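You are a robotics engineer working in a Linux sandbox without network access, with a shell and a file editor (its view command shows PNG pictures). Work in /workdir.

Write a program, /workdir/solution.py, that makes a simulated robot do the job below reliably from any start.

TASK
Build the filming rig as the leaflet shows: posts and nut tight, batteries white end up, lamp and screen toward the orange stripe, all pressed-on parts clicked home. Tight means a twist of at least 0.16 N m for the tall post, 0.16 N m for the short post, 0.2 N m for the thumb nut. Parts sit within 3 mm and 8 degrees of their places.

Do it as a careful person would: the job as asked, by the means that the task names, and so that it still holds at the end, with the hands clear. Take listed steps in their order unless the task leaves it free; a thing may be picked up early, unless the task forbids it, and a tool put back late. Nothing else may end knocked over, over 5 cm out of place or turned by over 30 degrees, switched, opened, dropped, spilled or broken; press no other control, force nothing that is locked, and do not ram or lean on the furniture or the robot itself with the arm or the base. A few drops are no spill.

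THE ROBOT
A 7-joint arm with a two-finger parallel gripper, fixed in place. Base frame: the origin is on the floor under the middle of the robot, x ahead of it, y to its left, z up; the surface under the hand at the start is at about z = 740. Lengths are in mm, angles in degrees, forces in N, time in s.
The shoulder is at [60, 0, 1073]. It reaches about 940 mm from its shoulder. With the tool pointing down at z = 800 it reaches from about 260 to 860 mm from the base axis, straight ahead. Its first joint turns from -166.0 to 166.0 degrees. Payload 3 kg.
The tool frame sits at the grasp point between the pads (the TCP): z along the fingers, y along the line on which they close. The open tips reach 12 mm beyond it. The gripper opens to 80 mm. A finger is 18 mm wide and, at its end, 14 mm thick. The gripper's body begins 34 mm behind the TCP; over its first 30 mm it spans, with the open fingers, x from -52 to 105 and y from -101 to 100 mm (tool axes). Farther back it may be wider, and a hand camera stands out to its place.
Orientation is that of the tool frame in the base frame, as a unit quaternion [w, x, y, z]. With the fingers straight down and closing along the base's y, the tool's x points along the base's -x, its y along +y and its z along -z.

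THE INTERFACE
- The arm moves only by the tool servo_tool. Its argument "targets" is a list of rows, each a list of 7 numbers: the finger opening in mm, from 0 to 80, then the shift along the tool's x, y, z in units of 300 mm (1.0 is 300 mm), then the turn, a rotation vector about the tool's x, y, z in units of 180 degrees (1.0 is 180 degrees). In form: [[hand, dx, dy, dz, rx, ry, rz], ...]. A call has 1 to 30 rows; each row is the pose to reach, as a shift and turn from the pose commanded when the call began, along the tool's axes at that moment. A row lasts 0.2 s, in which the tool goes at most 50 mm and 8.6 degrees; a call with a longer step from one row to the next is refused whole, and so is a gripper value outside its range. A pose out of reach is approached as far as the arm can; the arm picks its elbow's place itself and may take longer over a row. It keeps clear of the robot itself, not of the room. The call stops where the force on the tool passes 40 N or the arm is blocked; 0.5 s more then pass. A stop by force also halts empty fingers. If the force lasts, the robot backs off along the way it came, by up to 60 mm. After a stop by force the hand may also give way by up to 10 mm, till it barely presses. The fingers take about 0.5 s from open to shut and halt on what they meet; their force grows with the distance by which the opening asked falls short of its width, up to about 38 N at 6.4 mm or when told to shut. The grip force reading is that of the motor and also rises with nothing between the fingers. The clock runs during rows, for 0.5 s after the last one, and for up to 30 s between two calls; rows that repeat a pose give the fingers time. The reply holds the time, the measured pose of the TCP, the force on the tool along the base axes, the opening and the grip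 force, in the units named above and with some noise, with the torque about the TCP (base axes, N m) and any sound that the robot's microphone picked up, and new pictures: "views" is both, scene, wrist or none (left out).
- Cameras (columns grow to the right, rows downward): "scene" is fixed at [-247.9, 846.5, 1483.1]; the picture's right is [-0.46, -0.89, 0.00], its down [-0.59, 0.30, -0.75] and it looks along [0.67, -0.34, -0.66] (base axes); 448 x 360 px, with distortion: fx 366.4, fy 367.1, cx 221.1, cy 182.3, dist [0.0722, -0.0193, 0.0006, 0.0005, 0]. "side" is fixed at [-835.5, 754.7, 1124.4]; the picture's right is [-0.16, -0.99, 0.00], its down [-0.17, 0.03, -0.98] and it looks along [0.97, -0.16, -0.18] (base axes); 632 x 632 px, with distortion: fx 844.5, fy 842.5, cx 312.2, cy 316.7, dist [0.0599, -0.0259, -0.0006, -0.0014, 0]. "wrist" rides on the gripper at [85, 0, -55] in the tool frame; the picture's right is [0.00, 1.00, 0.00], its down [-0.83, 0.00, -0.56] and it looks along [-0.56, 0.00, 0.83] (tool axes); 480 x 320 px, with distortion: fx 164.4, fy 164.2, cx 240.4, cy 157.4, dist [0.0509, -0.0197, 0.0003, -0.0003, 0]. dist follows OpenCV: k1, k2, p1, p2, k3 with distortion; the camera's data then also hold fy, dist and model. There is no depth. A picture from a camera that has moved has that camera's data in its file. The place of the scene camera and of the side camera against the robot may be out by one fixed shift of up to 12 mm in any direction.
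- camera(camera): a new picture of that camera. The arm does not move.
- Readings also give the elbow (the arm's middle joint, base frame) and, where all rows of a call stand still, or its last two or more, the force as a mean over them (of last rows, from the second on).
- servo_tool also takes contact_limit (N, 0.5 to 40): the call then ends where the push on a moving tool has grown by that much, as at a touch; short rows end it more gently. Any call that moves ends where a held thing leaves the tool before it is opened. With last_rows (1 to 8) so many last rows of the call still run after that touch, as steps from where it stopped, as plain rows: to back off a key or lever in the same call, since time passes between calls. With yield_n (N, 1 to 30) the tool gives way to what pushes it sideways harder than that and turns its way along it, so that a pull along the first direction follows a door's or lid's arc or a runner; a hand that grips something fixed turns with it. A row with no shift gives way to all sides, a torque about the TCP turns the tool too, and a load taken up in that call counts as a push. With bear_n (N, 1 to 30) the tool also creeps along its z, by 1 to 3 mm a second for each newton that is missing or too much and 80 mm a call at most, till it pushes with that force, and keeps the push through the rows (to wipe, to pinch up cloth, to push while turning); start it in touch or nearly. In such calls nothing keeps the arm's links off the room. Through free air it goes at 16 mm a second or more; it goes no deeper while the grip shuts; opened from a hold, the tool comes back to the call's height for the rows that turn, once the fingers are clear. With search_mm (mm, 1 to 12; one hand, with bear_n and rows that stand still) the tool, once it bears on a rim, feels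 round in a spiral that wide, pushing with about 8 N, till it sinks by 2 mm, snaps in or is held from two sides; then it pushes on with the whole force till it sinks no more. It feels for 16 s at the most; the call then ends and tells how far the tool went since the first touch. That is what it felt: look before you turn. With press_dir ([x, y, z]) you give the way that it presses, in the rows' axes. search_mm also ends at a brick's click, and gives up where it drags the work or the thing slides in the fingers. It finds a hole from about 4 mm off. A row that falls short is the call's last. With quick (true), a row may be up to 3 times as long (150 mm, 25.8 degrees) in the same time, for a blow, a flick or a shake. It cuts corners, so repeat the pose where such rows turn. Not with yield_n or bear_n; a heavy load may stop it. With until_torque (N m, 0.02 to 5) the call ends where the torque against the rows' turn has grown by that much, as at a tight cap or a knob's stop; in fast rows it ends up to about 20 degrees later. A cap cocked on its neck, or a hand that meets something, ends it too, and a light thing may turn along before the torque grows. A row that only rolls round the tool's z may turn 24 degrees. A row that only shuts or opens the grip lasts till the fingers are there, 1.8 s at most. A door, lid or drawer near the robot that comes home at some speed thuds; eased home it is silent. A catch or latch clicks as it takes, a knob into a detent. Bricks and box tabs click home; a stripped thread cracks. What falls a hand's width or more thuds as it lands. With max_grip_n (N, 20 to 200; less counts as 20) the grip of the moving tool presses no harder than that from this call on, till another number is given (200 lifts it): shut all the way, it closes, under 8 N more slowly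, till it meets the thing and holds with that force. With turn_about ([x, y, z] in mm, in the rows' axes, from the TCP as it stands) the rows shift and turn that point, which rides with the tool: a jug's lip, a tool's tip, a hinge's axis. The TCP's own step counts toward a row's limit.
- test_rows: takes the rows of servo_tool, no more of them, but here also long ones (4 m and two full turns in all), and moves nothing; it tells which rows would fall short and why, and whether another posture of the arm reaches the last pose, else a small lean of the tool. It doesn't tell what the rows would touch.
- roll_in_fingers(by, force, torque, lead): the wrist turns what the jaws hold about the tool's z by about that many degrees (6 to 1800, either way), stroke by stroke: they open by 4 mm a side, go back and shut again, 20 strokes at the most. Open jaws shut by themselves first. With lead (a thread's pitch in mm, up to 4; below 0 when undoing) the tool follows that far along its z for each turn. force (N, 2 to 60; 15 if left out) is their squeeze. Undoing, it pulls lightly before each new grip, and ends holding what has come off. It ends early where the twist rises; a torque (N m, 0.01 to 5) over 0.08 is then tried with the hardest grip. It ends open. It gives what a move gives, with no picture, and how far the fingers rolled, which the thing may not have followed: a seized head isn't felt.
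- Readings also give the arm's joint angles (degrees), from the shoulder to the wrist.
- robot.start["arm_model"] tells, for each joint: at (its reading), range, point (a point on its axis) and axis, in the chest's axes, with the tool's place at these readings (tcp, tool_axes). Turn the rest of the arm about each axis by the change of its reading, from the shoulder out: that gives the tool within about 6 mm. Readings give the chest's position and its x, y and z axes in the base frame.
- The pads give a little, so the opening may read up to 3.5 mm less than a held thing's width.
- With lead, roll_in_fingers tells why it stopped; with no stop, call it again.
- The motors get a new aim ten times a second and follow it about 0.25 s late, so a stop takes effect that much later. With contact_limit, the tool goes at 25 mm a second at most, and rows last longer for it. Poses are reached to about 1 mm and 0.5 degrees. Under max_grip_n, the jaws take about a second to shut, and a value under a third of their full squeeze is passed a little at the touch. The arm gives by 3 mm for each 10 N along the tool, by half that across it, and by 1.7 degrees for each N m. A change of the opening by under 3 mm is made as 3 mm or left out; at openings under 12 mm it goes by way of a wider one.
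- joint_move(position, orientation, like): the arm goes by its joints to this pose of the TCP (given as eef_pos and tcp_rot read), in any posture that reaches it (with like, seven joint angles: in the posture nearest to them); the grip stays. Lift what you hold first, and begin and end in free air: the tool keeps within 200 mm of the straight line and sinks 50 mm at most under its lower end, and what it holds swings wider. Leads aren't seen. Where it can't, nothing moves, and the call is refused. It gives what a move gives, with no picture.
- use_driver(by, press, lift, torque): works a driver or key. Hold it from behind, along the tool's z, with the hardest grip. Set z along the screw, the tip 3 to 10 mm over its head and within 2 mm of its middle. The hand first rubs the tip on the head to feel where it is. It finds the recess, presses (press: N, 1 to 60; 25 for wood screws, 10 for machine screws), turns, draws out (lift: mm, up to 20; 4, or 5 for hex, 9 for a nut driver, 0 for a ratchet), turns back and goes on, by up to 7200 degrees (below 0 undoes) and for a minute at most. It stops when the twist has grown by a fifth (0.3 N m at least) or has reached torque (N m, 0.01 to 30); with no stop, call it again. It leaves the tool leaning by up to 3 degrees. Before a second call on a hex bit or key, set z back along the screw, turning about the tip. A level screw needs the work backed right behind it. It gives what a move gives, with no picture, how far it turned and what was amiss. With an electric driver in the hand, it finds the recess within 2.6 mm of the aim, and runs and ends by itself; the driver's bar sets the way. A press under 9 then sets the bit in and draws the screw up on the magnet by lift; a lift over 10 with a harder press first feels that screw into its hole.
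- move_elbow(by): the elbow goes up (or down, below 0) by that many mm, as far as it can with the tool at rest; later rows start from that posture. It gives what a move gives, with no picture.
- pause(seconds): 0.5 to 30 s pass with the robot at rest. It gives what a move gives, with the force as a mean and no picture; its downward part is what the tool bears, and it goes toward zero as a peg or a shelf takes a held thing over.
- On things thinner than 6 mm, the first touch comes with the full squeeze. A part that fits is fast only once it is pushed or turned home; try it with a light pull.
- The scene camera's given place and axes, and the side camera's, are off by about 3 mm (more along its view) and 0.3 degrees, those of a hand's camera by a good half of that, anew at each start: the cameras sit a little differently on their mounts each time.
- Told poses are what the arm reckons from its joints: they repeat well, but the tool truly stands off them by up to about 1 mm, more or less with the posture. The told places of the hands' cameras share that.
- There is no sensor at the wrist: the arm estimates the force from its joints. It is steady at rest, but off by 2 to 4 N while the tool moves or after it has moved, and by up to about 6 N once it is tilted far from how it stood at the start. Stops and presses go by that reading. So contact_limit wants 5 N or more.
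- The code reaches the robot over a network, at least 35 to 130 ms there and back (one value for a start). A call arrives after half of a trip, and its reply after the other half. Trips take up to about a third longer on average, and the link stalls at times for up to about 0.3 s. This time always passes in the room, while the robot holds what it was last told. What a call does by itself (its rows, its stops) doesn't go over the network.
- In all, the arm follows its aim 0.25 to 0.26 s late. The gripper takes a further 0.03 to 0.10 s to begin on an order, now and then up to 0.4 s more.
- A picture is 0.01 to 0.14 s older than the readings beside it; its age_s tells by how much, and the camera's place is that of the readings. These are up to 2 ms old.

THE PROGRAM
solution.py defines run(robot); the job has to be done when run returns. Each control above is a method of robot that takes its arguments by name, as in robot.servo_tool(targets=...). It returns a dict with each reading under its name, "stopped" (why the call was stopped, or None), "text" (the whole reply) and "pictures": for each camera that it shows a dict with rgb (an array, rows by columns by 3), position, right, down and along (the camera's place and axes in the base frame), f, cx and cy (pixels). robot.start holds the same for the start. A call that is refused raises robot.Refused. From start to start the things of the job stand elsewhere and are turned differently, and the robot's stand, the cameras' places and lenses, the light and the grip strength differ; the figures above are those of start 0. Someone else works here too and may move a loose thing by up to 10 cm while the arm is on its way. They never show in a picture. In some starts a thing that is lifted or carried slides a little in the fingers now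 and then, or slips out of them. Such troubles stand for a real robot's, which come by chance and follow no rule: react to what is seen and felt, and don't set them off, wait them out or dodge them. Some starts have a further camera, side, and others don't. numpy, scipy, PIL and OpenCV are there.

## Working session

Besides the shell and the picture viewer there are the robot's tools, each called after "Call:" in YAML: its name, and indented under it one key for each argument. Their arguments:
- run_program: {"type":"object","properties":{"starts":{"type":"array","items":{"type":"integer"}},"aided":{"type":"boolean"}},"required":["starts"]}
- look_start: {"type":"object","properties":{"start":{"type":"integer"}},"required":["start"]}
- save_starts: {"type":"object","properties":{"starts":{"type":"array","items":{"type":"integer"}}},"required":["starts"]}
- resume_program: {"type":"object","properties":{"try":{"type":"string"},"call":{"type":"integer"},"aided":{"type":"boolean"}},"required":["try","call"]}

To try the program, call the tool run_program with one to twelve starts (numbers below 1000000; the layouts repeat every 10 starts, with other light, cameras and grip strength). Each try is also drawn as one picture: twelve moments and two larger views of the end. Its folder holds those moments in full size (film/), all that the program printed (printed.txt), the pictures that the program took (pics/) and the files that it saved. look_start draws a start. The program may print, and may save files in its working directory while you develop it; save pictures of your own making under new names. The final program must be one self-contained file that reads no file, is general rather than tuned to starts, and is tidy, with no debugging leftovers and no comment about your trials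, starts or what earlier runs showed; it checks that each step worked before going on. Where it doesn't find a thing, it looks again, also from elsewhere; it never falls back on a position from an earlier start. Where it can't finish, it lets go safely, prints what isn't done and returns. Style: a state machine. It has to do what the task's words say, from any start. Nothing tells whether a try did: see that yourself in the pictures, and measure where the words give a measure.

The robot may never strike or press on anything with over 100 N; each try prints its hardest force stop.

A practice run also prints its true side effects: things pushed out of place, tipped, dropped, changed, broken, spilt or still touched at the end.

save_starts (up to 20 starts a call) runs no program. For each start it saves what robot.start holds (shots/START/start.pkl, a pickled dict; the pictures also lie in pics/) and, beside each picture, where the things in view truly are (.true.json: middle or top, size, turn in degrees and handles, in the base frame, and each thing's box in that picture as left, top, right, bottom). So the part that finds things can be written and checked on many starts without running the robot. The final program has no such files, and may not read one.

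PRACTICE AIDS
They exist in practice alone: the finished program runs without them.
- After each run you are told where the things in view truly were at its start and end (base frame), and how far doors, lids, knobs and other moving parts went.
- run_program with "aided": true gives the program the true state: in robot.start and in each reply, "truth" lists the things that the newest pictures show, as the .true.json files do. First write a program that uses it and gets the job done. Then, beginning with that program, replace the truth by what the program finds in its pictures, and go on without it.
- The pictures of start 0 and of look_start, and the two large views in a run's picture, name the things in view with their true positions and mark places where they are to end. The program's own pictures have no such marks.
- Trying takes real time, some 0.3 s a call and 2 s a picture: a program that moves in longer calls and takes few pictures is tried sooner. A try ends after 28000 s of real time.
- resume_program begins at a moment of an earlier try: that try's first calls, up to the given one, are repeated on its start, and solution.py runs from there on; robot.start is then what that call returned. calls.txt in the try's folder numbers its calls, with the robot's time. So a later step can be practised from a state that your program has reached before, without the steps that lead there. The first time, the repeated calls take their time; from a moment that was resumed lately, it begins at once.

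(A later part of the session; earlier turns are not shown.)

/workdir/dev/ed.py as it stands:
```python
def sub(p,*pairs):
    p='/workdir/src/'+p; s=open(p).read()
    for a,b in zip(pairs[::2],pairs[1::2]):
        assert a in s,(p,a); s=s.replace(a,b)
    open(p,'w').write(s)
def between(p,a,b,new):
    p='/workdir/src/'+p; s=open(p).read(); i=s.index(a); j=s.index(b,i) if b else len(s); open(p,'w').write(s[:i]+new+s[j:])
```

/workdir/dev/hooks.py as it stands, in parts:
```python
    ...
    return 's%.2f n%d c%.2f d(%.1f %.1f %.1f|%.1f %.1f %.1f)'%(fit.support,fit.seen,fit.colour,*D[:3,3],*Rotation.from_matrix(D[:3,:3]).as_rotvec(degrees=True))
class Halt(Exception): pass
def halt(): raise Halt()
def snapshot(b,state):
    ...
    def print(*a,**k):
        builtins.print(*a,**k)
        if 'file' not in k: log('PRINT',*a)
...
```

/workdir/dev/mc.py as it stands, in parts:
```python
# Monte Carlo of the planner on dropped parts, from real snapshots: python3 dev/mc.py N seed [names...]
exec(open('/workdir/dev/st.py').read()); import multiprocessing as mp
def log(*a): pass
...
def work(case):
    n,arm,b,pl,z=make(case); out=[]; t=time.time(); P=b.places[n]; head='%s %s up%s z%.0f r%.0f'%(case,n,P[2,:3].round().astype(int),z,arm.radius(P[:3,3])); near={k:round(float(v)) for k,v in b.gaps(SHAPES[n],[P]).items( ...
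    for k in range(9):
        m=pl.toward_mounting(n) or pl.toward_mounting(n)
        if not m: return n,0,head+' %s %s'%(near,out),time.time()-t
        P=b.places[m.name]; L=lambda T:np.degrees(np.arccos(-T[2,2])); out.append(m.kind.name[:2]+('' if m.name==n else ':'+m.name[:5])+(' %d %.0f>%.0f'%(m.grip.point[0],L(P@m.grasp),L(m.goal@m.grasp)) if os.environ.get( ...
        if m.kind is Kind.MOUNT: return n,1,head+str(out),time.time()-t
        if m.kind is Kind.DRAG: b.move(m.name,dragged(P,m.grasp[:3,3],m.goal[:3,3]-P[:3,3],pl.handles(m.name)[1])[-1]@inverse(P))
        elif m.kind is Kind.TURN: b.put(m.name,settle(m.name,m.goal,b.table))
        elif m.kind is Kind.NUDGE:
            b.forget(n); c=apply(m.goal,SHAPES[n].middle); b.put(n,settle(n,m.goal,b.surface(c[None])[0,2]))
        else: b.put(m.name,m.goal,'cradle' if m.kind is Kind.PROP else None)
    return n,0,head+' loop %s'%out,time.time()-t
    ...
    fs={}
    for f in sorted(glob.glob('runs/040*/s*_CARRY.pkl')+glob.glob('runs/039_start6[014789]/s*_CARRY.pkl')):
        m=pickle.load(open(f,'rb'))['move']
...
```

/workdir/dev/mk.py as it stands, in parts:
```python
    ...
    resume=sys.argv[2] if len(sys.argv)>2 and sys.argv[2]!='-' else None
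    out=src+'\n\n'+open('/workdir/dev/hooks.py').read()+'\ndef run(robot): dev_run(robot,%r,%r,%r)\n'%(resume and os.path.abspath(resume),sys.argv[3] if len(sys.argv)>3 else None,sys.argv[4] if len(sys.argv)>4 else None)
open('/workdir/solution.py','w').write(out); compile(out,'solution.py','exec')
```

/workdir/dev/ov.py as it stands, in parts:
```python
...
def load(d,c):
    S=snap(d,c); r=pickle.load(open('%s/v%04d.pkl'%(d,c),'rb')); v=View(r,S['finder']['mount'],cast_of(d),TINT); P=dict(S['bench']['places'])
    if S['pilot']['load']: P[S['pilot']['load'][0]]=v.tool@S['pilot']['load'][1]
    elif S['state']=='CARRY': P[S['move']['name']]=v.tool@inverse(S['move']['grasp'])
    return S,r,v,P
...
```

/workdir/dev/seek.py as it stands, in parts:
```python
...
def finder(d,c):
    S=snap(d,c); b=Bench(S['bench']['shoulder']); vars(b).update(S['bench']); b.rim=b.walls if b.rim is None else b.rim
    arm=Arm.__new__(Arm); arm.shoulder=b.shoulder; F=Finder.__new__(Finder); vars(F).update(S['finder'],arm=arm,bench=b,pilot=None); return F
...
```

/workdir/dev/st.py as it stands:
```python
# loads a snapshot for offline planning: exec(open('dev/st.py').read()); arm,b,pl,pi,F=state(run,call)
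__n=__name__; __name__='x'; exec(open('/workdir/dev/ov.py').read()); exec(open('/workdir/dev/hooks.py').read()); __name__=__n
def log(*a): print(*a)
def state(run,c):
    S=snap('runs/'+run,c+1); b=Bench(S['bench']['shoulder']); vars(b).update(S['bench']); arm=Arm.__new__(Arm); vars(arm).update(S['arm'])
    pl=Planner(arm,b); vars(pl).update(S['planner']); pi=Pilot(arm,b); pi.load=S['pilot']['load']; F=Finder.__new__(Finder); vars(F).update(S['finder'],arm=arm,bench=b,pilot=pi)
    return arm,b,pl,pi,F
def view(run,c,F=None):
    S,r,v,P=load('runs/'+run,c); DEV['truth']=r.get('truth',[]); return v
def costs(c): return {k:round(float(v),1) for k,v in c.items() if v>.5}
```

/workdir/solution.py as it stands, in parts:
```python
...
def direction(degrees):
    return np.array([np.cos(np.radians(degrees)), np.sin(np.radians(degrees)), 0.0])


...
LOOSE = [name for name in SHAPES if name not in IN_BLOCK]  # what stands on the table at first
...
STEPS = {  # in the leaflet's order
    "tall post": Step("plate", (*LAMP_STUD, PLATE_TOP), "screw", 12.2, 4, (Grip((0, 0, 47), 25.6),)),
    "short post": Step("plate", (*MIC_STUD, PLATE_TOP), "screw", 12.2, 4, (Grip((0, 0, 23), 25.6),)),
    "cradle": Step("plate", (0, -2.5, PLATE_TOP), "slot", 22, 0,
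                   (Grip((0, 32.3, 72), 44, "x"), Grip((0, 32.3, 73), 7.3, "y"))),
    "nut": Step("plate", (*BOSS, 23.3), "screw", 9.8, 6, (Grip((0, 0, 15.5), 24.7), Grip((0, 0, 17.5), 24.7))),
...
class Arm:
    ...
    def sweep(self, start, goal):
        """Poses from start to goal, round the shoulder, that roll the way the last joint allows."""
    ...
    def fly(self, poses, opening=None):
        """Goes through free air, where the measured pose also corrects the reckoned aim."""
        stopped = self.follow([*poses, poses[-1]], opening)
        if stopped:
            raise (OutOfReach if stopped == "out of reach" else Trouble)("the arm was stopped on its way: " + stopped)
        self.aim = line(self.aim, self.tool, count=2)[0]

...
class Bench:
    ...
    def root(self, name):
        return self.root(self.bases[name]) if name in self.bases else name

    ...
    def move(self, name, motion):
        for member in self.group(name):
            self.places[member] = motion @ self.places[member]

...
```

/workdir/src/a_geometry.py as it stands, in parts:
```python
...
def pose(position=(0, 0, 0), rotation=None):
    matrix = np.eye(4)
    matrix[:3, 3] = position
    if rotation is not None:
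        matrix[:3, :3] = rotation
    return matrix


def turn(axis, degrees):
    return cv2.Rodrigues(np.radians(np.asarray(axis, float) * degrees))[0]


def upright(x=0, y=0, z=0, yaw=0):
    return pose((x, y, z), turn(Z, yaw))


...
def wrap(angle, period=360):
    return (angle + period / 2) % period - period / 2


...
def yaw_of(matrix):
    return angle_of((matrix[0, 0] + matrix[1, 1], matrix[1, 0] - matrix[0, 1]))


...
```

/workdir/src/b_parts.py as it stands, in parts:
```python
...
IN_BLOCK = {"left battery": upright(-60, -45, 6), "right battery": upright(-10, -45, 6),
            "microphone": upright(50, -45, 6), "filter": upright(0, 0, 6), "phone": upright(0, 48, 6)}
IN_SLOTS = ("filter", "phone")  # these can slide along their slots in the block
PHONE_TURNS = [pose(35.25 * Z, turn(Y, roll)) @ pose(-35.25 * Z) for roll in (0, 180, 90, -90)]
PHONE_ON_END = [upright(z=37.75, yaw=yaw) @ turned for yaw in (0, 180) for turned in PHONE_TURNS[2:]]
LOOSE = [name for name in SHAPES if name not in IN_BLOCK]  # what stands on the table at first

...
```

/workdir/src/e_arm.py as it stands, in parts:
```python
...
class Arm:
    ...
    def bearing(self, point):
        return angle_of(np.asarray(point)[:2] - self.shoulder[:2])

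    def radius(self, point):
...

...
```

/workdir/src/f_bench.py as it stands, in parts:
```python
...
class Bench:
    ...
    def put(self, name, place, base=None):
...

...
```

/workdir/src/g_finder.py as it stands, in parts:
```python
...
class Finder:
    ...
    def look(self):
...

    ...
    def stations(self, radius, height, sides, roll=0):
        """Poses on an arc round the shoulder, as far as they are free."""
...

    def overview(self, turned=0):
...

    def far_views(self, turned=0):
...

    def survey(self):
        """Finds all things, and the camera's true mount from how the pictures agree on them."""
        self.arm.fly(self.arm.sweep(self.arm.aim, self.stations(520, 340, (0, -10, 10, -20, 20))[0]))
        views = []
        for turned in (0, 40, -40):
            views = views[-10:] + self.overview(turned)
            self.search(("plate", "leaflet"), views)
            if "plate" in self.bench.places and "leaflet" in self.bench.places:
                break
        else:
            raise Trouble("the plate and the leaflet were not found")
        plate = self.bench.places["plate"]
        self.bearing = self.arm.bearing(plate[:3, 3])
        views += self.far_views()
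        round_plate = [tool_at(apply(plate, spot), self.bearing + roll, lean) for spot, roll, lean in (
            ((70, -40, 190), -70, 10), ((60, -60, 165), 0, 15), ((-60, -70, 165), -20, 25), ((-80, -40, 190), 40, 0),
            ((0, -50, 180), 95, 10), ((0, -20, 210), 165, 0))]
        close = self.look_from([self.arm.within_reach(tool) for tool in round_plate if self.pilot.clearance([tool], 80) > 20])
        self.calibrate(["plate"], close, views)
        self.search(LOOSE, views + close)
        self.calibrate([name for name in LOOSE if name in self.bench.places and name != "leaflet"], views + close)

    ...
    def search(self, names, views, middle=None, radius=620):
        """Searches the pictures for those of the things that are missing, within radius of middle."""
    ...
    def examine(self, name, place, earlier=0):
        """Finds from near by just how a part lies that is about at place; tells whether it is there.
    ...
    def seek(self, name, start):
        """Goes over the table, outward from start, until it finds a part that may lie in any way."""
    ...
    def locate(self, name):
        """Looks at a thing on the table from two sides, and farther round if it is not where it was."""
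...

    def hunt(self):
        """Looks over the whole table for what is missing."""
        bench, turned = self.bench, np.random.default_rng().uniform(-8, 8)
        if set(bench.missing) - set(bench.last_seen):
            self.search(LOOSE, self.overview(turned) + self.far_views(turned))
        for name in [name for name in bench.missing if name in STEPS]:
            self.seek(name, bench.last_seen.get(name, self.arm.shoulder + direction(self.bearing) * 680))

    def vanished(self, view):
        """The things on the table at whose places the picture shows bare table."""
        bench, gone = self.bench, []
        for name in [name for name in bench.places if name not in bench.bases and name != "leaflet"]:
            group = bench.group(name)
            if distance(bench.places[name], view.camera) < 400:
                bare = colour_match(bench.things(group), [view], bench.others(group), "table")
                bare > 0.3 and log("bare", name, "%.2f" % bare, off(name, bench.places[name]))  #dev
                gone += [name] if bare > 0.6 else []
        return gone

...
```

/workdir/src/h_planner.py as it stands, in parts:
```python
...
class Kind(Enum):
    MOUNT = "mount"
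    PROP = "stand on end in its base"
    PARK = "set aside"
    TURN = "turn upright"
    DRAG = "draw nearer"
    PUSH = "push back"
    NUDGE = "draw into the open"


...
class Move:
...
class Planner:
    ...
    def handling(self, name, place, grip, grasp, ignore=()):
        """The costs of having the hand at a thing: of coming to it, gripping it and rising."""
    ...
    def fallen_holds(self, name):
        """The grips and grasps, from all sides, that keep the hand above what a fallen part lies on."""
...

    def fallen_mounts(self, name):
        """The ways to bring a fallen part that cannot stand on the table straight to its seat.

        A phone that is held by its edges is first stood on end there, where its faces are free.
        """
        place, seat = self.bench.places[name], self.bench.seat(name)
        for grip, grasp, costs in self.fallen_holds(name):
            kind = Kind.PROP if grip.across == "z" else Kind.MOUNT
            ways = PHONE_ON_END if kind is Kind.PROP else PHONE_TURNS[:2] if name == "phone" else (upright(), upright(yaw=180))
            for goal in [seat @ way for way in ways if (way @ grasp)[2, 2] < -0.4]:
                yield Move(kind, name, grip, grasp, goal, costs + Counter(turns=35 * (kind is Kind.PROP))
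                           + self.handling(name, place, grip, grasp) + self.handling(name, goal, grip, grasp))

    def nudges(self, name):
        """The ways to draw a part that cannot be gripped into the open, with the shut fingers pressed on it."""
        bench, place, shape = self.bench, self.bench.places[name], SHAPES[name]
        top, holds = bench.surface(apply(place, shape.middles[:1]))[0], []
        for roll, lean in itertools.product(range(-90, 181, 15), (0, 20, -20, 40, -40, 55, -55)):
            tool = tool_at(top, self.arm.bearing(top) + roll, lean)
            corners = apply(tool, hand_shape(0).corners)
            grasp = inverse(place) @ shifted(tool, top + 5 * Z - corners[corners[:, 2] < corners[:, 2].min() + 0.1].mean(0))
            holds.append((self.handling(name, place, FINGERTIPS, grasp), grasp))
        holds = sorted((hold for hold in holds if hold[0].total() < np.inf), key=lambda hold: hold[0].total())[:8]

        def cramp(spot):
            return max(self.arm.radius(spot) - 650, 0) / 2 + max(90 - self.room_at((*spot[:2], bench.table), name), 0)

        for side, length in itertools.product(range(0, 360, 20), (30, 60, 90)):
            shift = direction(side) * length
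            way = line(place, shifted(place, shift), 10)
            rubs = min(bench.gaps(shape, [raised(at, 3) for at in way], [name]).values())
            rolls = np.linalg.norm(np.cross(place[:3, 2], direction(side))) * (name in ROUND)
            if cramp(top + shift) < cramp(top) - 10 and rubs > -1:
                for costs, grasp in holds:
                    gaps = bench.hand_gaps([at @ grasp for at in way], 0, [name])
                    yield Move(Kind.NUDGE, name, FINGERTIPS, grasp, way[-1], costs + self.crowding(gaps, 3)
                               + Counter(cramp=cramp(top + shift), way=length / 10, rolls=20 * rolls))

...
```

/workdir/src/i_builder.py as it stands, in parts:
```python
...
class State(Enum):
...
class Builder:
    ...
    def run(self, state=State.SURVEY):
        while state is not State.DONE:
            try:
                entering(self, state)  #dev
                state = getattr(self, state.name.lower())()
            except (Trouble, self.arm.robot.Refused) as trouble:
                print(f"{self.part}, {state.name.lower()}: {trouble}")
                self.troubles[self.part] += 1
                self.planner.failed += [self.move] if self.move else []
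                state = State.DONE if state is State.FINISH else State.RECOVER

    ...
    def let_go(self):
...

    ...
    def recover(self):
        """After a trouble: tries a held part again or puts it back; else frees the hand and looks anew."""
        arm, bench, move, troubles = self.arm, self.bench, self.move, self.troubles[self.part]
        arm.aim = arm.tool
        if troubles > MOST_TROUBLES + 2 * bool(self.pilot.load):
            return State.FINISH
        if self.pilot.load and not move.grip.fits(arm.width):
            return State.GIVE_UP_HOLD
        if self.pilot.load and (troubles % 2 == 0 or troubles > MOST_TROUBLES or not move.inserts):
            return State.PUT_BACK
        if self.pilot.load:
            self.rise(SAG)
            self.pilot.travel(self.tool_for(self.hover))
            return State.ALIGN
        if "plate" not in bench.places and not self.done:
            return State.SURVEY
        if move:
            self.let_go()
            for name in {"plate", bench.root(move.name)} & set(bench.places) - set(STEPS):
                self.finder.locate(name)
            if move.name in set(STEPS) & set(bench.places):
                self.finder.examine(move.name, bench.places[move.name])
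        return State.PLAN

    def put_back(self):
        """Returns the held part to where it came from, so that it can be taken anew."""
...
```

```bash
cd /workdir; cat dev/ed.py; cat dev/sum.py; cat dev/gym.py; cat src/c_vision.py
```

```text
def sub(p,*pairs):
    p='/workdir/src/'+p; s=open(p).read()
    for a,b in zip(pairs[::2],pairs[1::2]):
        assert a in s,(p,a); s=s.replace(a,b)
    open(p,'w').write(s)
def between(p,a,b,new):
    p='/workdir/src/'+p; s=open(p).read(); i=s.index(a); j=s.index(b,i) if b else len(s); open(p,'w').write(s[:i]+new+s[j:])
# summary of the notable lines of runs: python3 dev/sum.py 034
import sys,glob,re
for d in sorted(glob.glob('/workdir/runs/%s_start*'%sys.argv[1])):
    out=[]; last=''; part=''
    try: L=open(d+'/log.txt').read().split('\n')
    except OSError: print(d,'no log'); continue
    for i,l in enumerate(L):
        w=l.split(' ')
        if len(w)<2: continue
        k=w[1]
        if k=='MOVE': part=' '.join(w[2:5]).split('(')[0]
        if k in('PRINT','SLID','LOST','bare') or 'HEARD' in l and 'snap' not in l: out.append(l[:110])
        elif k=='lowered' and last=='lowered': out.append('%s %s again %s'%(w[0],part,' '.join(w[2:])))
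        elif k=='pressed' and 'snap' not in l: out.append('%s %s no click %s'%(w[0],part,' '.join(w[2:])))
        elif k=='search' and int(w[0][1:])>45: out.append(l[:100])
        elif k in('refit','CHECK','held'):
            m=re.search(r'ERR\((\S+) (\S+) (-?[\d.]+)',l)
            if m and (max(abs(float(m[1])),abs(float(m[2])))>2.6 or abs(float(m[3]))>2.6): out.append(l[:120])
        last=k
    print('---',d.split('/')[-1],[l for l in L if '==' in l][-1:]); print('\n'.join(out))
# the recoveries of a batch: python3 dev/gym.py 038 [start...]
import sys,glob,re
for d in sorted(glob.glob('/workdir/runs/%s_start*'%sys.argv[1])):
    if sys.argv[2:] and d.split('start')[1] not in sys.argv[2:]: continue
    L=open(d+'/log.txt').read().split('\n'); print('---',d.split('/')[-1],[l for l in L if '==' in l][-1:]); on=False; prev=None
    for l in L:
        w=l.split(' ')
        if len(w)<2: continue
        k=w[1]
        if k=='PRINT' and 'purpose' not in l or k=='DROP':
            on=True
            if w[1:]!=prev: print(l[:120])
            prev=w[1:]
        elif k=='CHECK': on=False
        elif k=='lie':
            e=sorted(map(float,re.findall(r' (\d\.\d\d)',l.split('=>')[0])))[::-1]; print('  ',w[0],'lie',w[2],'2nd %.2f'%(e+[0,0])[1],l.split('=>')[1].replace('0.00','0').replace('1.00','1').replace('  ',' '))
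        elif on and k=='MOVE': print('  ',l.split('{')[0][:70])
        elif k=='SLID' and on: print('  ',l[:80])


# ---------------------------------------------------------------- fitting shapes to pictures

UNMOVED = (0, 0, 0, 0, 0, 0)
TABLE_HEIGHT = 740.0

# For each colour: its hue, its saturation, its brightness against the table's, and how far any grey passes for it.
COLOURS = {"dark": (None, None, (-1, 0.62), 0.45), "grey": (None, (0.03, 1), (0.62, 1.55), 0.3),
           "white": (None, (-1, 0.08), (0.7, 9), 0.3), "steel": (None, None, (0.6, 9), 0.3),
           "paper": (None, (-1, 0.1), (0.55, 9), 0.6), "red": ((-30, 9), (0.42, 2), None, 0),
           "orange": ((12, 30), (0.45, 2), (0.55, 9), 0), "wood": ((5, 31), (0.22, 0.64), (-1, 1.25), 0),
           "amber": ((27, 38), (0.5, 2), None, 0), "gold": ((37, 68), (0.28, 2), None, 0),
           "green": ((100, 148), (0.3, 2), None, 0), "teal": ((150, 198), (0.3, 2), None, 0)}


def within(values, span, softness):
    """How far each value lies in the span, from 0 to 1."""
    if span is None:
        return 1.0
    return np.clip(np.minimum(values - span[0], span[1] - values) / softness + 0.5, 0, 1)


def slants(runs):
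    """Which of eight directions each run in a picture is nearest to."""
    return np.rint(np.arctan2(runs[:, 1], runs[:, 0]) * 8 / np.pi).astype(int) % 8


def gripper_shape(opening):
    half = opening / 2
    fingers = [box(width, sorted((side * (half + inner), side * (half + outer))), height)
               for side in (1, -1) for width, inner, outer, height in ((22, -2, 16, (-10, 14)), (24, 3, 26, (-36, -10)))]
    return Shape(*fingers, box(42, 206, (-110, -33)), spacing=200)


def quaternion_matrix(wxyz):
    return Rotation.from_quat(np.roll(wxyz, -1)).as_matrix()


def tool_pose(reading):
    return pose(reading["eef_pos"], quaternion_matrix(reading["tcp_rot"]))


def colour_cast(rgb):
    """The colour that the pale things in a picture have, of unit brightness."""
    pixels = cv2.GaussianBlur(np.asarray(rgb, np.float32) / 255, (0, 0), 1).reshape(-1, 3)
    pixels, cast = pixels[(pixels.max(1) > 0.35) & (pixels.max(1) < 0.95)], np.ones(3, np.float32)
    for limit in (0.2, 0.15, 0.1):
        pale = pixels[(pixels / cast).min(1) > (1 - limit) * (pixels / cast).max(1)]
        cast = np.median(pale / pale.mean(1, keepdims=True), axis=0) if len(pale) > 500 else cast
    return cast


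class View:
    """A picture with its camera.

    mount corrects the camera's told place and cast its colours; tint is the table's hue and saturation.
    """

    def __init__(self, reading, mount, cast, tint=None, camera="wrist"):
        picture = reading["pictures"][camera]
        axes = np.array([picture["right"], picture["down"], picture["along"]], float).T
        self.told = pose(picture["position"], Rotation.from_matrix(axes).as_matrix())
        self.mount = mount
        self.tool = tool_pose(reading)
        self.lens = np.array([[picture["f"], 0, picture["cx"]], [0, picture.get("fy", picture["f"]), picture["cy"]],
                              [0, 0, 1]])
        self.distortion = np.array(picture.get("dist", np.zeros(5)), float)
        self.light = cv2.GaussianBlur((np.asarray(picture["rgb"], np.float32) / 255 / cast) ** 2, (0, 0), 0.7)
        self.height, self.width = self.light.shape[:2]
        self.blockers = [(gripper_shape(reading["width"]), self.tool)]
        self.tint = tint or self._main_tint()
        self.known = self.known_edges = None

    def _main_tint(self):
        hue, saturation, _ = cv2.split(cv2.cvtColor(np.sqrt(self.light), cv2.COLOR_RGB2HSV))
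        counts, steps = np.histogram(hue, 36, (0, 360), weights=saturation * (saturation > 0.25))
        chosen = (np.abs(wrap(hue - steps[counts.argmax()] - 5)) < 15) & (saturation > 0.25)
        return float(np.median(hue[chosen])), float(np.median(saturation[chosen]))

    @cached_property
    def colours(self):
        """For the table and for each colour, how well each pixel fits it."""
        hue, saturation, value = cv2.split(cv2.cvtColor(np.sqrt(self.light), cv2.COLOR_RGB2HSV))
        tinted = within(wrap(hue - self.tint[0]), (-20, 20), 10)
        table = tinted * within(saturation / self.tint[1], (0.7, 9), 0.25)
        value /= np.median(value[table > 0.5]) if (table > 0.5).sum() > 500 else 0.6
        table *= within(value, (0.45, 9), 0.15)
        grey = np.maximum(within(saturation, (-1, 0.24), 0.1), tinted) * (1 - table)
        fits = {"table": table, "any": 1 - table}
        for name, (hues, saturations, values, leniency) in COLOURS.items():
            fit = within(saturation, saturations, 0.06) * within(value, values, 0.2)
            fits[name] = fit * within(wrap(hue - 120) + 120, hues, 6) if hues else grey * np.maximum(fit, leniency)
        return {name: fit.astype(np.float16) for name, fit in fits.items()}

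    @cached_property
    def ridges(self):
        """For each of eight directions, how clear an edge of that direction runs near each pixel."""
        grey = np.sqrt(self.light) * 255
        gradient = np.stack([cv2.Sobel(grey, -1, *order) / 8 for order in ((1, 0), (0, 1))], axis=-1)
        slopes = [np.linalg.norm(gradient @ np.float32(direction(22.5 * k)[:2]), axis=2) for k in range(8)]
        clarities = [np.clip((slopes[k - 4] - 1.7 * slopes[k] - 1.5) / 5, 0, 1) for k in range(8)]
        return np.array([cv2.GaussianBlur(cv2.dilate(clarity, np.ones((3, 3))), (0, 0), 1) for clarity in clarities])

    @cached_property
    def open_pixels(self):
        """1 where the gripper does not hide the room."""
        columns, rows = np.meshgrid(np.arange(1.5, self.width, 4), np.arange(1.5, self.height, 4))
        (shape, place), = self.blockers
        rays = self.rays(np.c_[columns.ravel(), rows.ravel()]) @ place[:3, :3]
        free = np.isinf(shape.hits(apply(inverse(place), self.camera[:3, 3]), rays).min(1))
        return cv2.resize(free.reshape(rows.shape).astype(np.float32), (self.width, self.height)).astype(np.float16)

    @property
    def camera(self):
        return self.told @ self.mount

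    def pixels(self, seen):
        """The pixels of points given in the camera's frame."""
        x, y = np.clip(seen[:, :2] / np.maximum(seen[:, 2:], 1), -2, 2).T
        k1, k2, p1, p2, k3 = self.distortion
        r = x * x + y * y
        scale = 1 + r * (k1 + r * (k2 + r * k3))
        bent = np.c_[x * scale + 2 * p1 * x * y + p2 * (r + 2 * x * x), y * scale + p1 * (r + 2 * y * y) + 2 * p2 * x * y]
        return bent * np.diag(self.lens)[:2] + self.lens[:2, 2]

    def project(self, points, blockers=(), border=5):
        """The pixels of points in the base frame, and which of them are in sight."""
        camera = self.camera
        seen = apply(inverse(camera), points)
        pixels = self.pixels(seen)
        visible = (seen[:, 2] > 20) & (np.hypot(seen[:, 0], seen[:, 1]) < 1.7 * seen[:, 2])
        visible &= np.all((pixels > border) & (pixels < (self.width - 1 - border, self.height - 1 - border)), axis=1)
        visible[visible] = self.at(self.open_pixels, pixels[visible]) > 0.8
        for shape, place in blockers:
            toward = apply(place, shape.middle) - camera[:3, 3]
            aside = np.linalg.norm(np.cross(unit(points - camera[:3, 3]), toward), axis=1)
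            doubtful = visible & (aside < shape.radius)
            if doubtful.any():
                back = inverse(place)
                visible[doubtful] = ~shape.hides(apply(back, camera[:3, 3]), apply(back, points[doubtful]))
        return pixels, visible

    def cover(self, things):
        """1 at the pixels that these things take up."""
        mask = np.zeros((self.height, self.width), np.uint8)
        for shape, place in things:
            seen = apply(inverse(self.camera) @ place, shape.cloud)
            if (seen[:, 2] > 20).sum() > 2:
                cv2.fillConvexPoly(mask, cv2.convexHull(self.pixels(seen[seen[:, 2] > 20]).astype(np.int32)), 1)
        return mask

    def knowing(self, things):
        """The same view, in which what these things account for is no evidence of anything else."""
        known = np.array([60 * self.cover(thing for thing in things if thing[0] is SHAPES["leaflet"])] * 8)
        for shape, place, others in each_with_others(things, ()):
            points, tangents, clear = shape.outline(apply(inverse(place), self.camera[:3, 3]))
            clear &= self.project(apply(place, points), others)[1]
            ends = [self.pixels(apply(inverse(self.camera) @ place, (points + side * tangents)[clear])) for side in (-4, 4)]
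            for slant, image in enumerate(known):
                alike = np.abs(wrap(slants(ends[1] - ends[0]) - slant, 8)) <= 1
                cv2.polylines(image, np.rint(np.stack(ends, 1)[alike]).astype(np.int32), False, 90, 2)
        view = copy.copy(self)
        view.known, view.known_edges = self.cover(things), known
        return view

    def novelty(self, pixels, runs):
        """How much edges at these pixels and along these runs tell of things that are not known."""
        if self.known is None:
            return 1.0
        return 1 - self.known_edges[slants(runs), *np.rint(pixels).astype(int).T[::-1]] / 100

    def isolation(self, shape, place):
        """The share of the pixels just round a thing that show the table or known things."""
        inner, outer = (cv2.dilate(self.cover([(shape, place)]), np.ones((size, size))) for size in (5, 13))
        ring = (outer > inner) & (self.open_pixels > 0.8)
        return float(np.maximum(self.colours["table"], self.known)[ring].mean(dtype=float)) if ring.any() else 1.0

    def table_share(self, points):
        """How much the picture looks like bare table toward each point."""
        pixels, visible = self.project(points)
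        return visible * self.at(self.colours["table"], pixels * visible[:, None])

    def rays(self, pixels):
        flat = cv2.undistortPoints(np.asarray(pixels, float).reshape(-1, 1, 2), self.lens, self.distortion)
        return unit(np.c_[flat.reshape(-1, 2), np.ones(len(flat))] @ self.camera[:3, :3].T)

    @staticmethod
    def at(image, pixels):
        return image[(pixels[:, 1] + 0.5).astype(int), (pixels[:, 0] + 0.5).astype(int)].astype(np.float32)

    def sample(self, image, pixels, method=cv2.INTER_LINEAR):
        """The image's values at a two-dimensional array of pixels."""
        pixels = pixels.astype(np.float32)
        return cv2.remap(image, pixels[..., 0], pixels[..., 1], method, borderMode=cv2.BORDER_REPLICATE)

    def likeness(self, shape, lie, spots):
        """How well the picture shows the edges and the colours of a shape with the pose lie, shifted to each spot."""
        eye, random = apply(inverse(lie), self.camera[:3, 3] - spots.mean(0)), np.random.default_rng(0)

        def pixels_of(points):
            pixels = self.pixels(apply(inverse(self.camera), np.concatenate(apply(lie, points) + spots[:, None])))
            return np.clip(pixels, 0, (self.width - 1, self.height - 1))

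        points, tangents, clear = shape.outline(eye)
        chosen = random.permutation(np.flatnonzero(clear))[:40]
        starts, ends = pixels_of(points[chosen]), pixels_of(points[chosen] + tangents[chosen])
        edges = self.ridges[slants(ends - starts), *np.rint(starts).astype(int).T[::-1]] * self.novelty(starts, ends - starts)
        points, colours = shape.faces
        clear = ~shape.hides(eye, points, 0.05)
        fits = [self.at(self.colours[colour], pixels_of(random.permutation(points[clear & (colours == colour)])[:10]))
                for colour in set(colours[clear])]
        return edges.reshape(len(spots), -1).mean(1), np.mean([fit.reshape(len(spots), -1).mean(1) for fit in fits], axis=0)

    def match_edges(self, shape, place, reach, blockers=()):
        """Looks, up to reach pixels to each side, for the picture's edge at each visible edge point.

        Gives the points, how the edge moves with each (pixels per mm), the offsets found and their weights.
        """
        camera = self.camera
        points, tangents, clear = shape.outline(apply(inverse(place), camera[:3, 3]))
        points, tangents = apply(place, points[clear]), tangents[clear] @ place[:3, :3].T
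        pixels, visible = self.project(points, blockers)
        if visible.sum() < 3:
            return np.zeros((0, 3)), np.zeros((0, 3)), np.zeros(0), np.zeros((0, 2))
        points, tangents, pixels = points[visible], tangents[visible], pixels[visible]
        back = inverse(camera)
        slopes = np.stack([self.pixels(apply(back, points + 0.1 * axis)) - pixels for axis in (X, Y, Z)], 2) * 10
        along = np.einsum("nij,nj->ni", slopes, tangents)
        density = np.clip(np.linalg.norm(along, axis=1) * shape.spacing / 2, 0, 1)
        along = unit(along)
        across = along[:, ::-1] * (-1, 1)
        steps = np.arange(-reach - 1, reach + 1.01, 0.5)
        line = pixels[:, None] + across[:, None] * steps[:, None]
        profile = np.mean([self.sample(self.light, line + along[:, None] * k, cv2.INTER_CUBIC) for k in (-1, 0, 1)], 0)
        slope = np.linalg.norm(profile[:, 2:] - profile[:, :-2], axis=2)
        contrast = np.linalg.norm(np.sqrt(np.abs(profile[:, 2:])) - np.sqrt(np.abs(profile[:, :-2])), axis=2) * 255
        peaks = (slope[:, 1:-1] >= slope[:, :-2]) & (slope[:, 1:-1] > slope[:, 2:])
        merit = peaks * np.sqrt(contrast[:, 1:-1]) * np.exp(-(steps[2:-2] / reach) ** 2)
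        rows, best = np.arange(len(points)), merit.argmax(1) + 1
        before, top, after = (slope[rows, best + k] for k in (-1, 0, 1))
        offsets = steps[best + 1] + 0.25 * np.clip((before - after) / np.minimum(before - 2 * top + after, -1e-9), -1, 1)
        strength = (merit.max(1) > 0) * np.clip((contrast[rows, best] - 4) / 10, 0, 1) * self.novelty(pixels, along)
        return points, np.einsum("ni,nij->nj", across, slopes), offsets, np.c_[strength * density, density]


def twist_slopes(points, slopes, frame):
    """How far the edges move for a small shift and turn of their points in frame."""
    slopes, points = slopes @ frame[:3, :3], apply(inverse(frame), points)
    return np.c_[slopes, np.radians(np.cross(points, slopes))]


def robust_solve(slopes, offsets, weights, freedom, start, scale):
    """Least squares that ignores outliers, with a prior of width freedom about -start."""
    prior = np.diag(1 / np.maximum(freedom, 1e-5) ** 2)
    step = np.zeros(len(freedom))
    for round_ in range(6):
        trusted = weights / (1 + ((offsets - slopes @ step) / (scale * (3 if round_ == 0 else 1))) ** 2)
        normal = slopes.T @ (slopes * trusted[:, None]) + prior
        step = np.linalg.solve(normal, slopes.T @ (trusted * offsets) - prior @ start)
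    return step


@dataclass
class Fit:
    motion: np.ndarray  # takes the assumed places to the fitted ones
    support: float  # the share of the visible edges that the pictures confirm
    seen: float  # how many edge points were in sight
    colour: float  # how well the faces show their colours

    @property
    def evidence(self):
        return self.support * self.colour * min(self.seen / 15, 1)


def each_with_others(things, blockers):
    return [(shape, place, [*blockers, *things[:k], *things[k + 1:]]) for k, (shape, place) in enumerate(things)]


def fit_things(things, views, frame, freedom, blockers=(), reaches=(5, 3, 2, 1.5)):
    """Moves things, a list of (shape, place), as one body until their edges lie on those of the pictures.

    freedom is how far they may be off in the shifts and turns of frame.
    """
    total, freedom = np.zeros(6), np.array(freedom, float)
    for reach in reaches:
        moved = frame @ twist(total)
        standing = [(shape, moved @ inverse(frame) @ place) for shape, place in things]
        matches = [view.match_edges(shape, place, reach, others)
                   for view in views for shape, place, others in each_with_others(standing, blockers)]
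        points, slopes, offsets, weights = (np.concatenate(column) for column in zip(*matches))
        if not weights[:, 1].any():
            return Fit(np.eye(4), 0, 0, 0)
        slopes = twist_slopes(points, slopes, pose(moved[:3, 3], frame[:3, :3]))
        step = robust_solve(slopes, offsets, weights[:, 0], freedom, total, 0.3 * reach)
        total += step
    confirmed, seen = weights[np.abs(offsets - slopes @ step) < 0.8, 0].sum(), weights[:, 1].sum()
    return Fit(frame @ twist(total) @ inverse(frame), confirmed / seen, seen, colour_match(standing, views, blockers))


def best_fit(things, views, frame, freedom, blockers, starts, reaches=(3, 2, 1.5)):
    """The best of the fits that begin at these shifts and turns of frame."""
    fits = []
    for start in starts:
        motion = frame @ twist(np.array(start, float)) @ inverse(frame)
        fit = fit_things([(shape, motion @ place) for shape, place in things], views, motion @ frame, freedom, blockers, reaches)
        fits.append(replace(fit, motion=fit.motion @ motion))
    return max(fits, key=lambda fit: fit.evidence)


def colour_match(things, views, blockers=(), colour=None):
    """How well the pictures show the things' own colours, or the given one, on their faces; from 0 to 1."""
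    found = {}
    for view, (shape, place, others) in itertools.product(views, each_with_others(things, blockers)):
        points, colours = shape.faces
        pixels, visible = view.project(apply(place, points), others)
        visible[visible] = ~shape.hides(apply(inverse(place), view.camera[:3, 3]), points[visible], 0.05)
        for own in set(colours[visible]) - {"any"}:
            found.setdefault(own, []).extend(view.at(view.colours[colour or own], pixels[visible & (colours == own)]))
    weights = np.sqrt([len(fits) for fits in found.values()])
    return float(np.average([np.mean(fits) for fits in found.values()], weights=weights)) if found else 0.0


def calibrate(views, things, blockers=()):
    """Finds the camera's true mount and the table's height along with the places of things that stand on it.

    things is a list of (shape, place). The views get the mount; it is returned with the new places.
    """
    freedom = np.r_[3, 3, 3, 0.25, 0.25, 0.25, 10, np.tile((10, 10, 10), len(things))]
    total, told = np.zeros(len(freedom)), views[0].mount
    for reach in (5, 4, 3, 2, 1.5, 1.5, None):
        mount = told @ twist(total[:6])
        places = [shifted(upright(*place[:3, 3], yaw) @ pose(rotation=place[:3, :3]), (x, y, total[6]))
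                  for (_, place), (x, y, yaw) in zip(things, total[7:].reshape(-1, 3))]
        for view in views:
            view.mount = mount
        if reach is None:
            return mount, places
        rows, standing = [], [(shape, place) for (shape, _), place in zip(things, places)]
        for view, (k, (shape, place, others)) in itertools.product(views, enumerate(each_with_others(standing, blockers))):
            points, slopes, offsets, weights = view.match_edges(shape, place, reach, others)
            own, row = twist_slopes(points, slopes, pose(place[:3, 3])), np.zeros((len(points), len(freedom)))
            row[:, :6], row[:, 6] = -twist_slopes(points, slopes, view.camera), own[:, 2]
            row[:, 7 + 3 * k:10 + 3 * k] = own[:, (0, 1, 5)]
            rows.append((row, offsets, weights[:, 0]))
        total += robust_solve(*(np.concatenate(column) for column in zip(*rows)), freedom, total, 0.3 * reach)
```

```bash
cd /workdir; cp -r src /tmp/src_ctx7; cat > /tmp/e.py <<'E'
exec(open('/workdir/dev/ed.py').read())
between('h_planner.py','    def fallen_mounts(self, name):','    def nudges(','''    def fallen_mounts(self, name):
        """The ways to bring a fallen part that cannot stand on the table into its seat.

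        A phone is held by its edges at first, so it is stood on end in the block, and then on its side, to be taken anew.
        """
        bench, place, seat = self.bench, self.bench.places[name], self.bench.seat(name)
        goals = [(Kind.MOUNT, 0, seat @ way) for way in (PHONE_ON_SIDE if name == "phone" else (upright(), upright(yaw=180)))]
        if name == "phone" and "block" in bench.places:
            slot, on_end = bench.places["block"] @ IN_BLOCK[name], name in bench.bases and abs(place[2, 0]) > 0.7
            ways = [upright(yaw=yaw) @ way for yaw in (0, 180) for way in PHONE_ON_SIDE] if on_end else []
            ways += [upright(x) @ way for x in (-40, 0, 40) for way in PHONE_ON_END if name not in bench.bases]
            goals += [(Kind.PROP, 35, slot @ way) for way in ways]
        for (grip, grasp, costs), (kind, turns, goal) in itertools.product(self.fallen_holds(name), goals):
            tool = goal @ grasp
            if tool[2, 2] < -0.4 and abs(tool[2, 1]) < 0.1 and min(map(self.arm.spare_reach, (tool, place @ grasp))) > 6:
                yield Move(kind, name, grip, grasp, goal, costs + Counter(turns=turns)
                           + self.handling(name, place, grip, grasp) + self.handling(name, goal, grip, grasp))

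''')
sub('b_parts.py','''PHONE_TURNS = [pose(35.25 * Z, turn(Y, roll)) @ pose(-35.25 * Z) for roll in (0, 180, 90, -90)]
PHONE_ON_END = [upright(z=37.75, yaw=yaw) @ turned for yaw in (0, 180) for turned in PHONE_TURNS[2:]]
''','''PHONE_ON_SIDE = [np.eye(4), pose(70.5 * Z, turn(Y, 180))]
PHONE_ON_END = [pose(73 * Z, turn(Z, yaw) @ turn(Y, roll)) @ pose(-35.25 * Z) for yaw in (0, 180) for roll in (90, -90)]
''')
sub('h_planner.py','PROP = "stand on end in its base"','PROP = "stand in the block"')
E
python3 /tmp/e.py; sed -i "s/'cradle' if m.kind is Kind.PROP/'block' if m.kind is Kind.PROP/" dev/mc.py; export OMP_NUM_THREADS=1 OPENBLAS_NUM_THREADS=1; time V=1 python3 dev/mc.py 20 1 phone
```

```text
('040_start70/s0453', 5118) phone up[0 1 0] z11 r707 {'plate': 0, 'short post': 10, 'cradle': 7, 'phone': 0} ['TU -30 22>14', 'PR 15 37>52', 'PR 58 60>30']
('040_start74/s0492', 9504) phone up[ 0 -1  0] z11 r718['PR 30 30>60', 'MO 58 75>15']
('039_start60/s0455', 1441) phone up[ 0 -1  0] z24 r746['TU -15 0>0', 'PR 15 38>52', 'MO 58 75>15']
('040_start75/s0456', 9486) phone up[0 1 0] z24 r747 loop ['PR 15 38>52', 'TU 15 52>30', 'PR 15 38>52', 'TU 15 45>37', 'PR 15 38>52', 'TU 30 60>22', 'PR 15 38>52', 'TU 30 45>37', 'PR 15 38>52']
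('039_start67/s0410', 3118) phone up[0 1 0] z0 r774 {'leaflet': 13, 'block': 3, 'phone': 0} ['NU 0 20>20']
('040_start76/s0551', 4233) phone up[0 1 0] z24 r748 {'plate': 13, 'block': 0, 'phone': 0} ['TU 0 0>8', 'PR 15 37>52', 'PR 58 53>38']
('039_start67/s0410', 8277) phone up[ 0 -1  0] z24 r837 loop ['PR 15 38>52', 'TU 30 60>22', 'PR 15 38>52', 'TU 15 45>37', 'PR 15 38>52', 'TU 15 52>30', 'PR 15 38>52', 'TU 30 45>37', 'PR 15 38>52']
('039_start67/s0410', 4091) phone up[ 0 -1  0] z24 r797 loop ['TU 0 0>0', 'PR -30 30>60', 'TU -30 52>30', 'PR -15 38>52', 'TU -30 52>30', 'PR -15 38>52', 'TU -15 45>37', 'PR -15 38>52', 'TU -15 52>30']
('040_start73/s0451', 5495) phone up[0 1 0] z24 r852['PR -15 38>52', 'PR -58 45>45', 'MO -37 0>0']
('039_start61/s0513', 275) phone up[0 1 0] z24 r751 {'block': 0, 'phone': 0} ['TU 0 0>0', 'PR 15 38>52', 'PR 58 67>22']
('040_start76/s0551', 7535) phone up[ 0 -1  0] z24 r833['PR 30 38>52', 'MO 58 75>15']
('040_start75/s0456', 5381) phone up[0 1 0] z24 r711 loop ['TU 0 0>8', 'PR 15 37>52', 'TU 15 52>30', 'PR 15 38>52', 'TU 30 45>37', 'PR 15 38>52', 'TU 15 45>37', 'PR 15 38>52', 'TU 30 45>37']
('040_start75/s0456', 3297) phone up[0 1 0] z24 r773 loop ['TU 30 0>8', 'PR 15 37>52', 'TU 30 60>22', 'PR 15 38>52', 'TU 15 52>30', 'PR 15 38>52', 'TU 30 52>30', 'PR 15 38>52', 'TU 15 52>30']
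('039_start69/s0559', 7884) phone up[ 0 -1  0] z0 r898 {'plate': 18, 'block': 18, 'phone': 0} ['NU 0 40>40']
('039_start61/s0513', 3031) phone up[0 1 0] z24 r762['TU -30 8>0', 'PR -15 37>52', 'PR -58 67>22', 'MO -37 0>0']
('039_start61/s0513', 4534) phone up[ 0 -1  0] z24 r738['TU 0 0>0', 'PR 15 38>52', 'MO 58 75>15']
('040_start78/s0491', 1340) phone up[0 1 0] z24 r794 loop ['TU 30 0>8', 'PR 15 38>52', 'TU 15 45>37', 'PR 15 38>52', 'TU 30 52>30', 'PR 15 38>52', 'TU 30 52>30', 'PR 15 38>52', 'TU 30 60>22']
('039_start68/s0486', 4031) phone up[ 0 -1  0] z24 r813['TU -30 0>8', 'PR -15 38>52', 'MO -58 75>15']
('040_start76/s0551', 2034) phone up[0 1 0] z24 r753['TU 15 0>16', 'PR -15 38>52', 'PR -58 53>38', 'MO -37 0>0']
('040_start70/s0453', 2623) phone up[0 1 0] z24 r741 {'block': 0, 'phone': 0} ['PR 15 38>52', 'PR 58 60>30']
{'phone': '8/20 6s'}
real	0m59.545s
user	1m56.248s
sys	0m0.240s
```

```bash
cd /workdir; cat > /tmp/ph.py <<'E'
exec(open('/workdir/dev/st.py').read())
def log(*a): pass
import multiprocessing as mp
def work(f):
    S=pickle.load(open(f,'rb'))
    if S['move']['name']!='phone': return
    arm,b,pl,pi,F=state(f.split('/')[1],S['call']); slot=b.places['block']@IN_BLOCK['phone']; out=''
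    for x in (-40,0,40):
      for way in PHONE_ON_END[:2]+PHONE_ON_END[2:3]:
        b.put('phone',slot@upright(x)@way,'block')
        M=[m for m in pl.fallen_mounts('phone') if m.cost<np.inf]
        out+=' %d/%d'%(sum(m.kind is Kind.MOUNT for m in M),sum(m.kind is Kind.PROP for m in M))
    return '%s r%.0f yaw %.0f side %.0f %s'%(f[5:16],arm.radius(slot[:3,3]),wrap(yaw_of(slot)-arm.bearing(slot[:3,3])),wrap(arm.bearing(slot[:3,3])-arm.bearing(b.places['plate'][:3,3])),out)
for r in mp.get_context('fork').Pool(2).imap(work,sorted(glob.glob('runs/040*/s*_CARRY.pkl')+glob.glob('runs/039_start6[014789]/s*_CARRY.pkl'))):
    if r: print(r)
E
export OMP_NUM_THREADS=1 OPENBLAS_NUM_THREADS=1; time python3 /tmp/ph.py
```

```text
039_start60 r785 yaw -63 side -20  4/1 4/0 0/0 4/1 4/0 0/0 4/1 4/0 0/0
039_start61 r776 yaw -78 side -22  4/6 4/6 0/6 4/6 4/6 0/6 4/6 4/6 0/6
039_start64 r775 yaw -82 side -20  4/0 4/0 0/0 4/0 4/0 0/0 4/0 4/0 0/0
039_start67 r769 yaw -44 side -29  0/0 0/0 0/0 0/0 0/0 0/0 2/0 2/0 0/0
039_start68 r784 yaw -75 side -21  4/0 4/0 0/0 4/0 4/0 0/0 4/0 4/0 0/0
039_start69 r788 yaw -72 side -21  4/0 4/0 0/0 4/0 4/0 0/0 4/0 4/0 0/0
040_start70 r786 yaw -62 side -20  4/3 4/3 0/3 4/3 4/3 0/3 4/3 4/3 0/3
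040_start72 r778 yaw -77 side -20  4/8 4/8 0/8 4/8 4/8 0/8 4/8 4/8 0/8
040_start73 r794 yaw -58 side -25  5/18 5/18 0/18 7/20 7/20 0/20 7/20 7/20 0/20
040_start74 r776 yaw -81 side -21  4/0 4/0 0/0 4/0 4/0 0/0 4/0 4/0 0/0
040_start75 r786 yaw -67 side -22  4/0 4/0 0/0 4/0 4/0 0/0 4/0 4/0 0/0
040_start76 r789 yaw -61 side -22  4/15 4/15 0/15 4/16 4/16 0/16 6/18 6/18 0/18
040_start78 r784 yaw -74 side -21  4/0 4/0 0/0 4/0 4/0 0/0 4/0 4/0 0/0
real	0m54.831s
user	1m45.821s
sys	0m0.125s
```

```bash
cd /workdir; cat > /tmp/e.py <<'E'
exec(open('/workdir/dev/ed.py').read())
sub('g_finder.py','''        self.arm.fly(self.arm.sweep(self.arm.aim, self.stations(520, 340, (0, -10, 10, -20, 20))[0]))
        views = []
''','''        views = [self.look()]
        for tool in self.stations(520, 340, (0, -10, 10, -20, 20))[:1]:
            self.arm.fly(self.arm.sweep(self.arm.aim, tool))
''')
between('g_finder.py','    def hunt(self):','    def vanished(','''    def hunt(self):
        """Looks for what is missing: near where it was last seen, then over the whole table."""
        bench, turned = self.bench, np.random.default_rng().uniform(-8, 8)
        for name, spot in list(bench.last_seen.items()):
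            self.seek(name, spot)
        if bench.missing:
            self.search(LOOSE, self.overview(turned) + self.far_views(turned))
        for name in [name for name in bench.missing if name in STEPS and name not in bench.last_seen]:
            self.seek(name, self.arm.shoulder + direction(self.bearing) * 680)

''')
sub('i_builder.py','''            except (Trouble, self.arm.robot.Refused) as trouble:
''','''            except Exception as trouble:
                report(trouble)  #dev
''','''        if move:
            self.let_go()
            for name in {"plate", bench.root(move.name)} & set(bench.places) - set(STEPS):
                self.finder.locate(name)
            if move.name in set(STEPS) & set(bench.places):
                self.finder.examine(move.name, bench.places[move.name])
        return State.PLAN
''','''        if move:
            self.let_go()
        name = move.name if move else self.part
        for carrier in {"plate", bench.root(name)} & set(bench.places) - set(STEPS):
            self.finder.locate(carrier)
        if name in STEPS and name in bench.places:
            self.finder.examine(name, bench.places[name])
        return State.PLAN
''')
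s=open('dev/hooks.py').read()
s=s.replace("class Halt(Exception)","class Halt(BaseException)").replace("def halt()","""def report(e):
    import traceback
    if not isinstance(e,Trouble): log('PRINT CRASH',traceback.format_exc()[-900:].replace('\\n',' | '))
def halt()""")
open('dev/hooks.py','w').write(s)
E
python3 /tmp/e.py; python3 dev/mk.py final; python3 -m pyflakes solution.py 2>&1 | head; python3 dev/mk.py dev
```

```text
python3.13: No module named pyflakes
```

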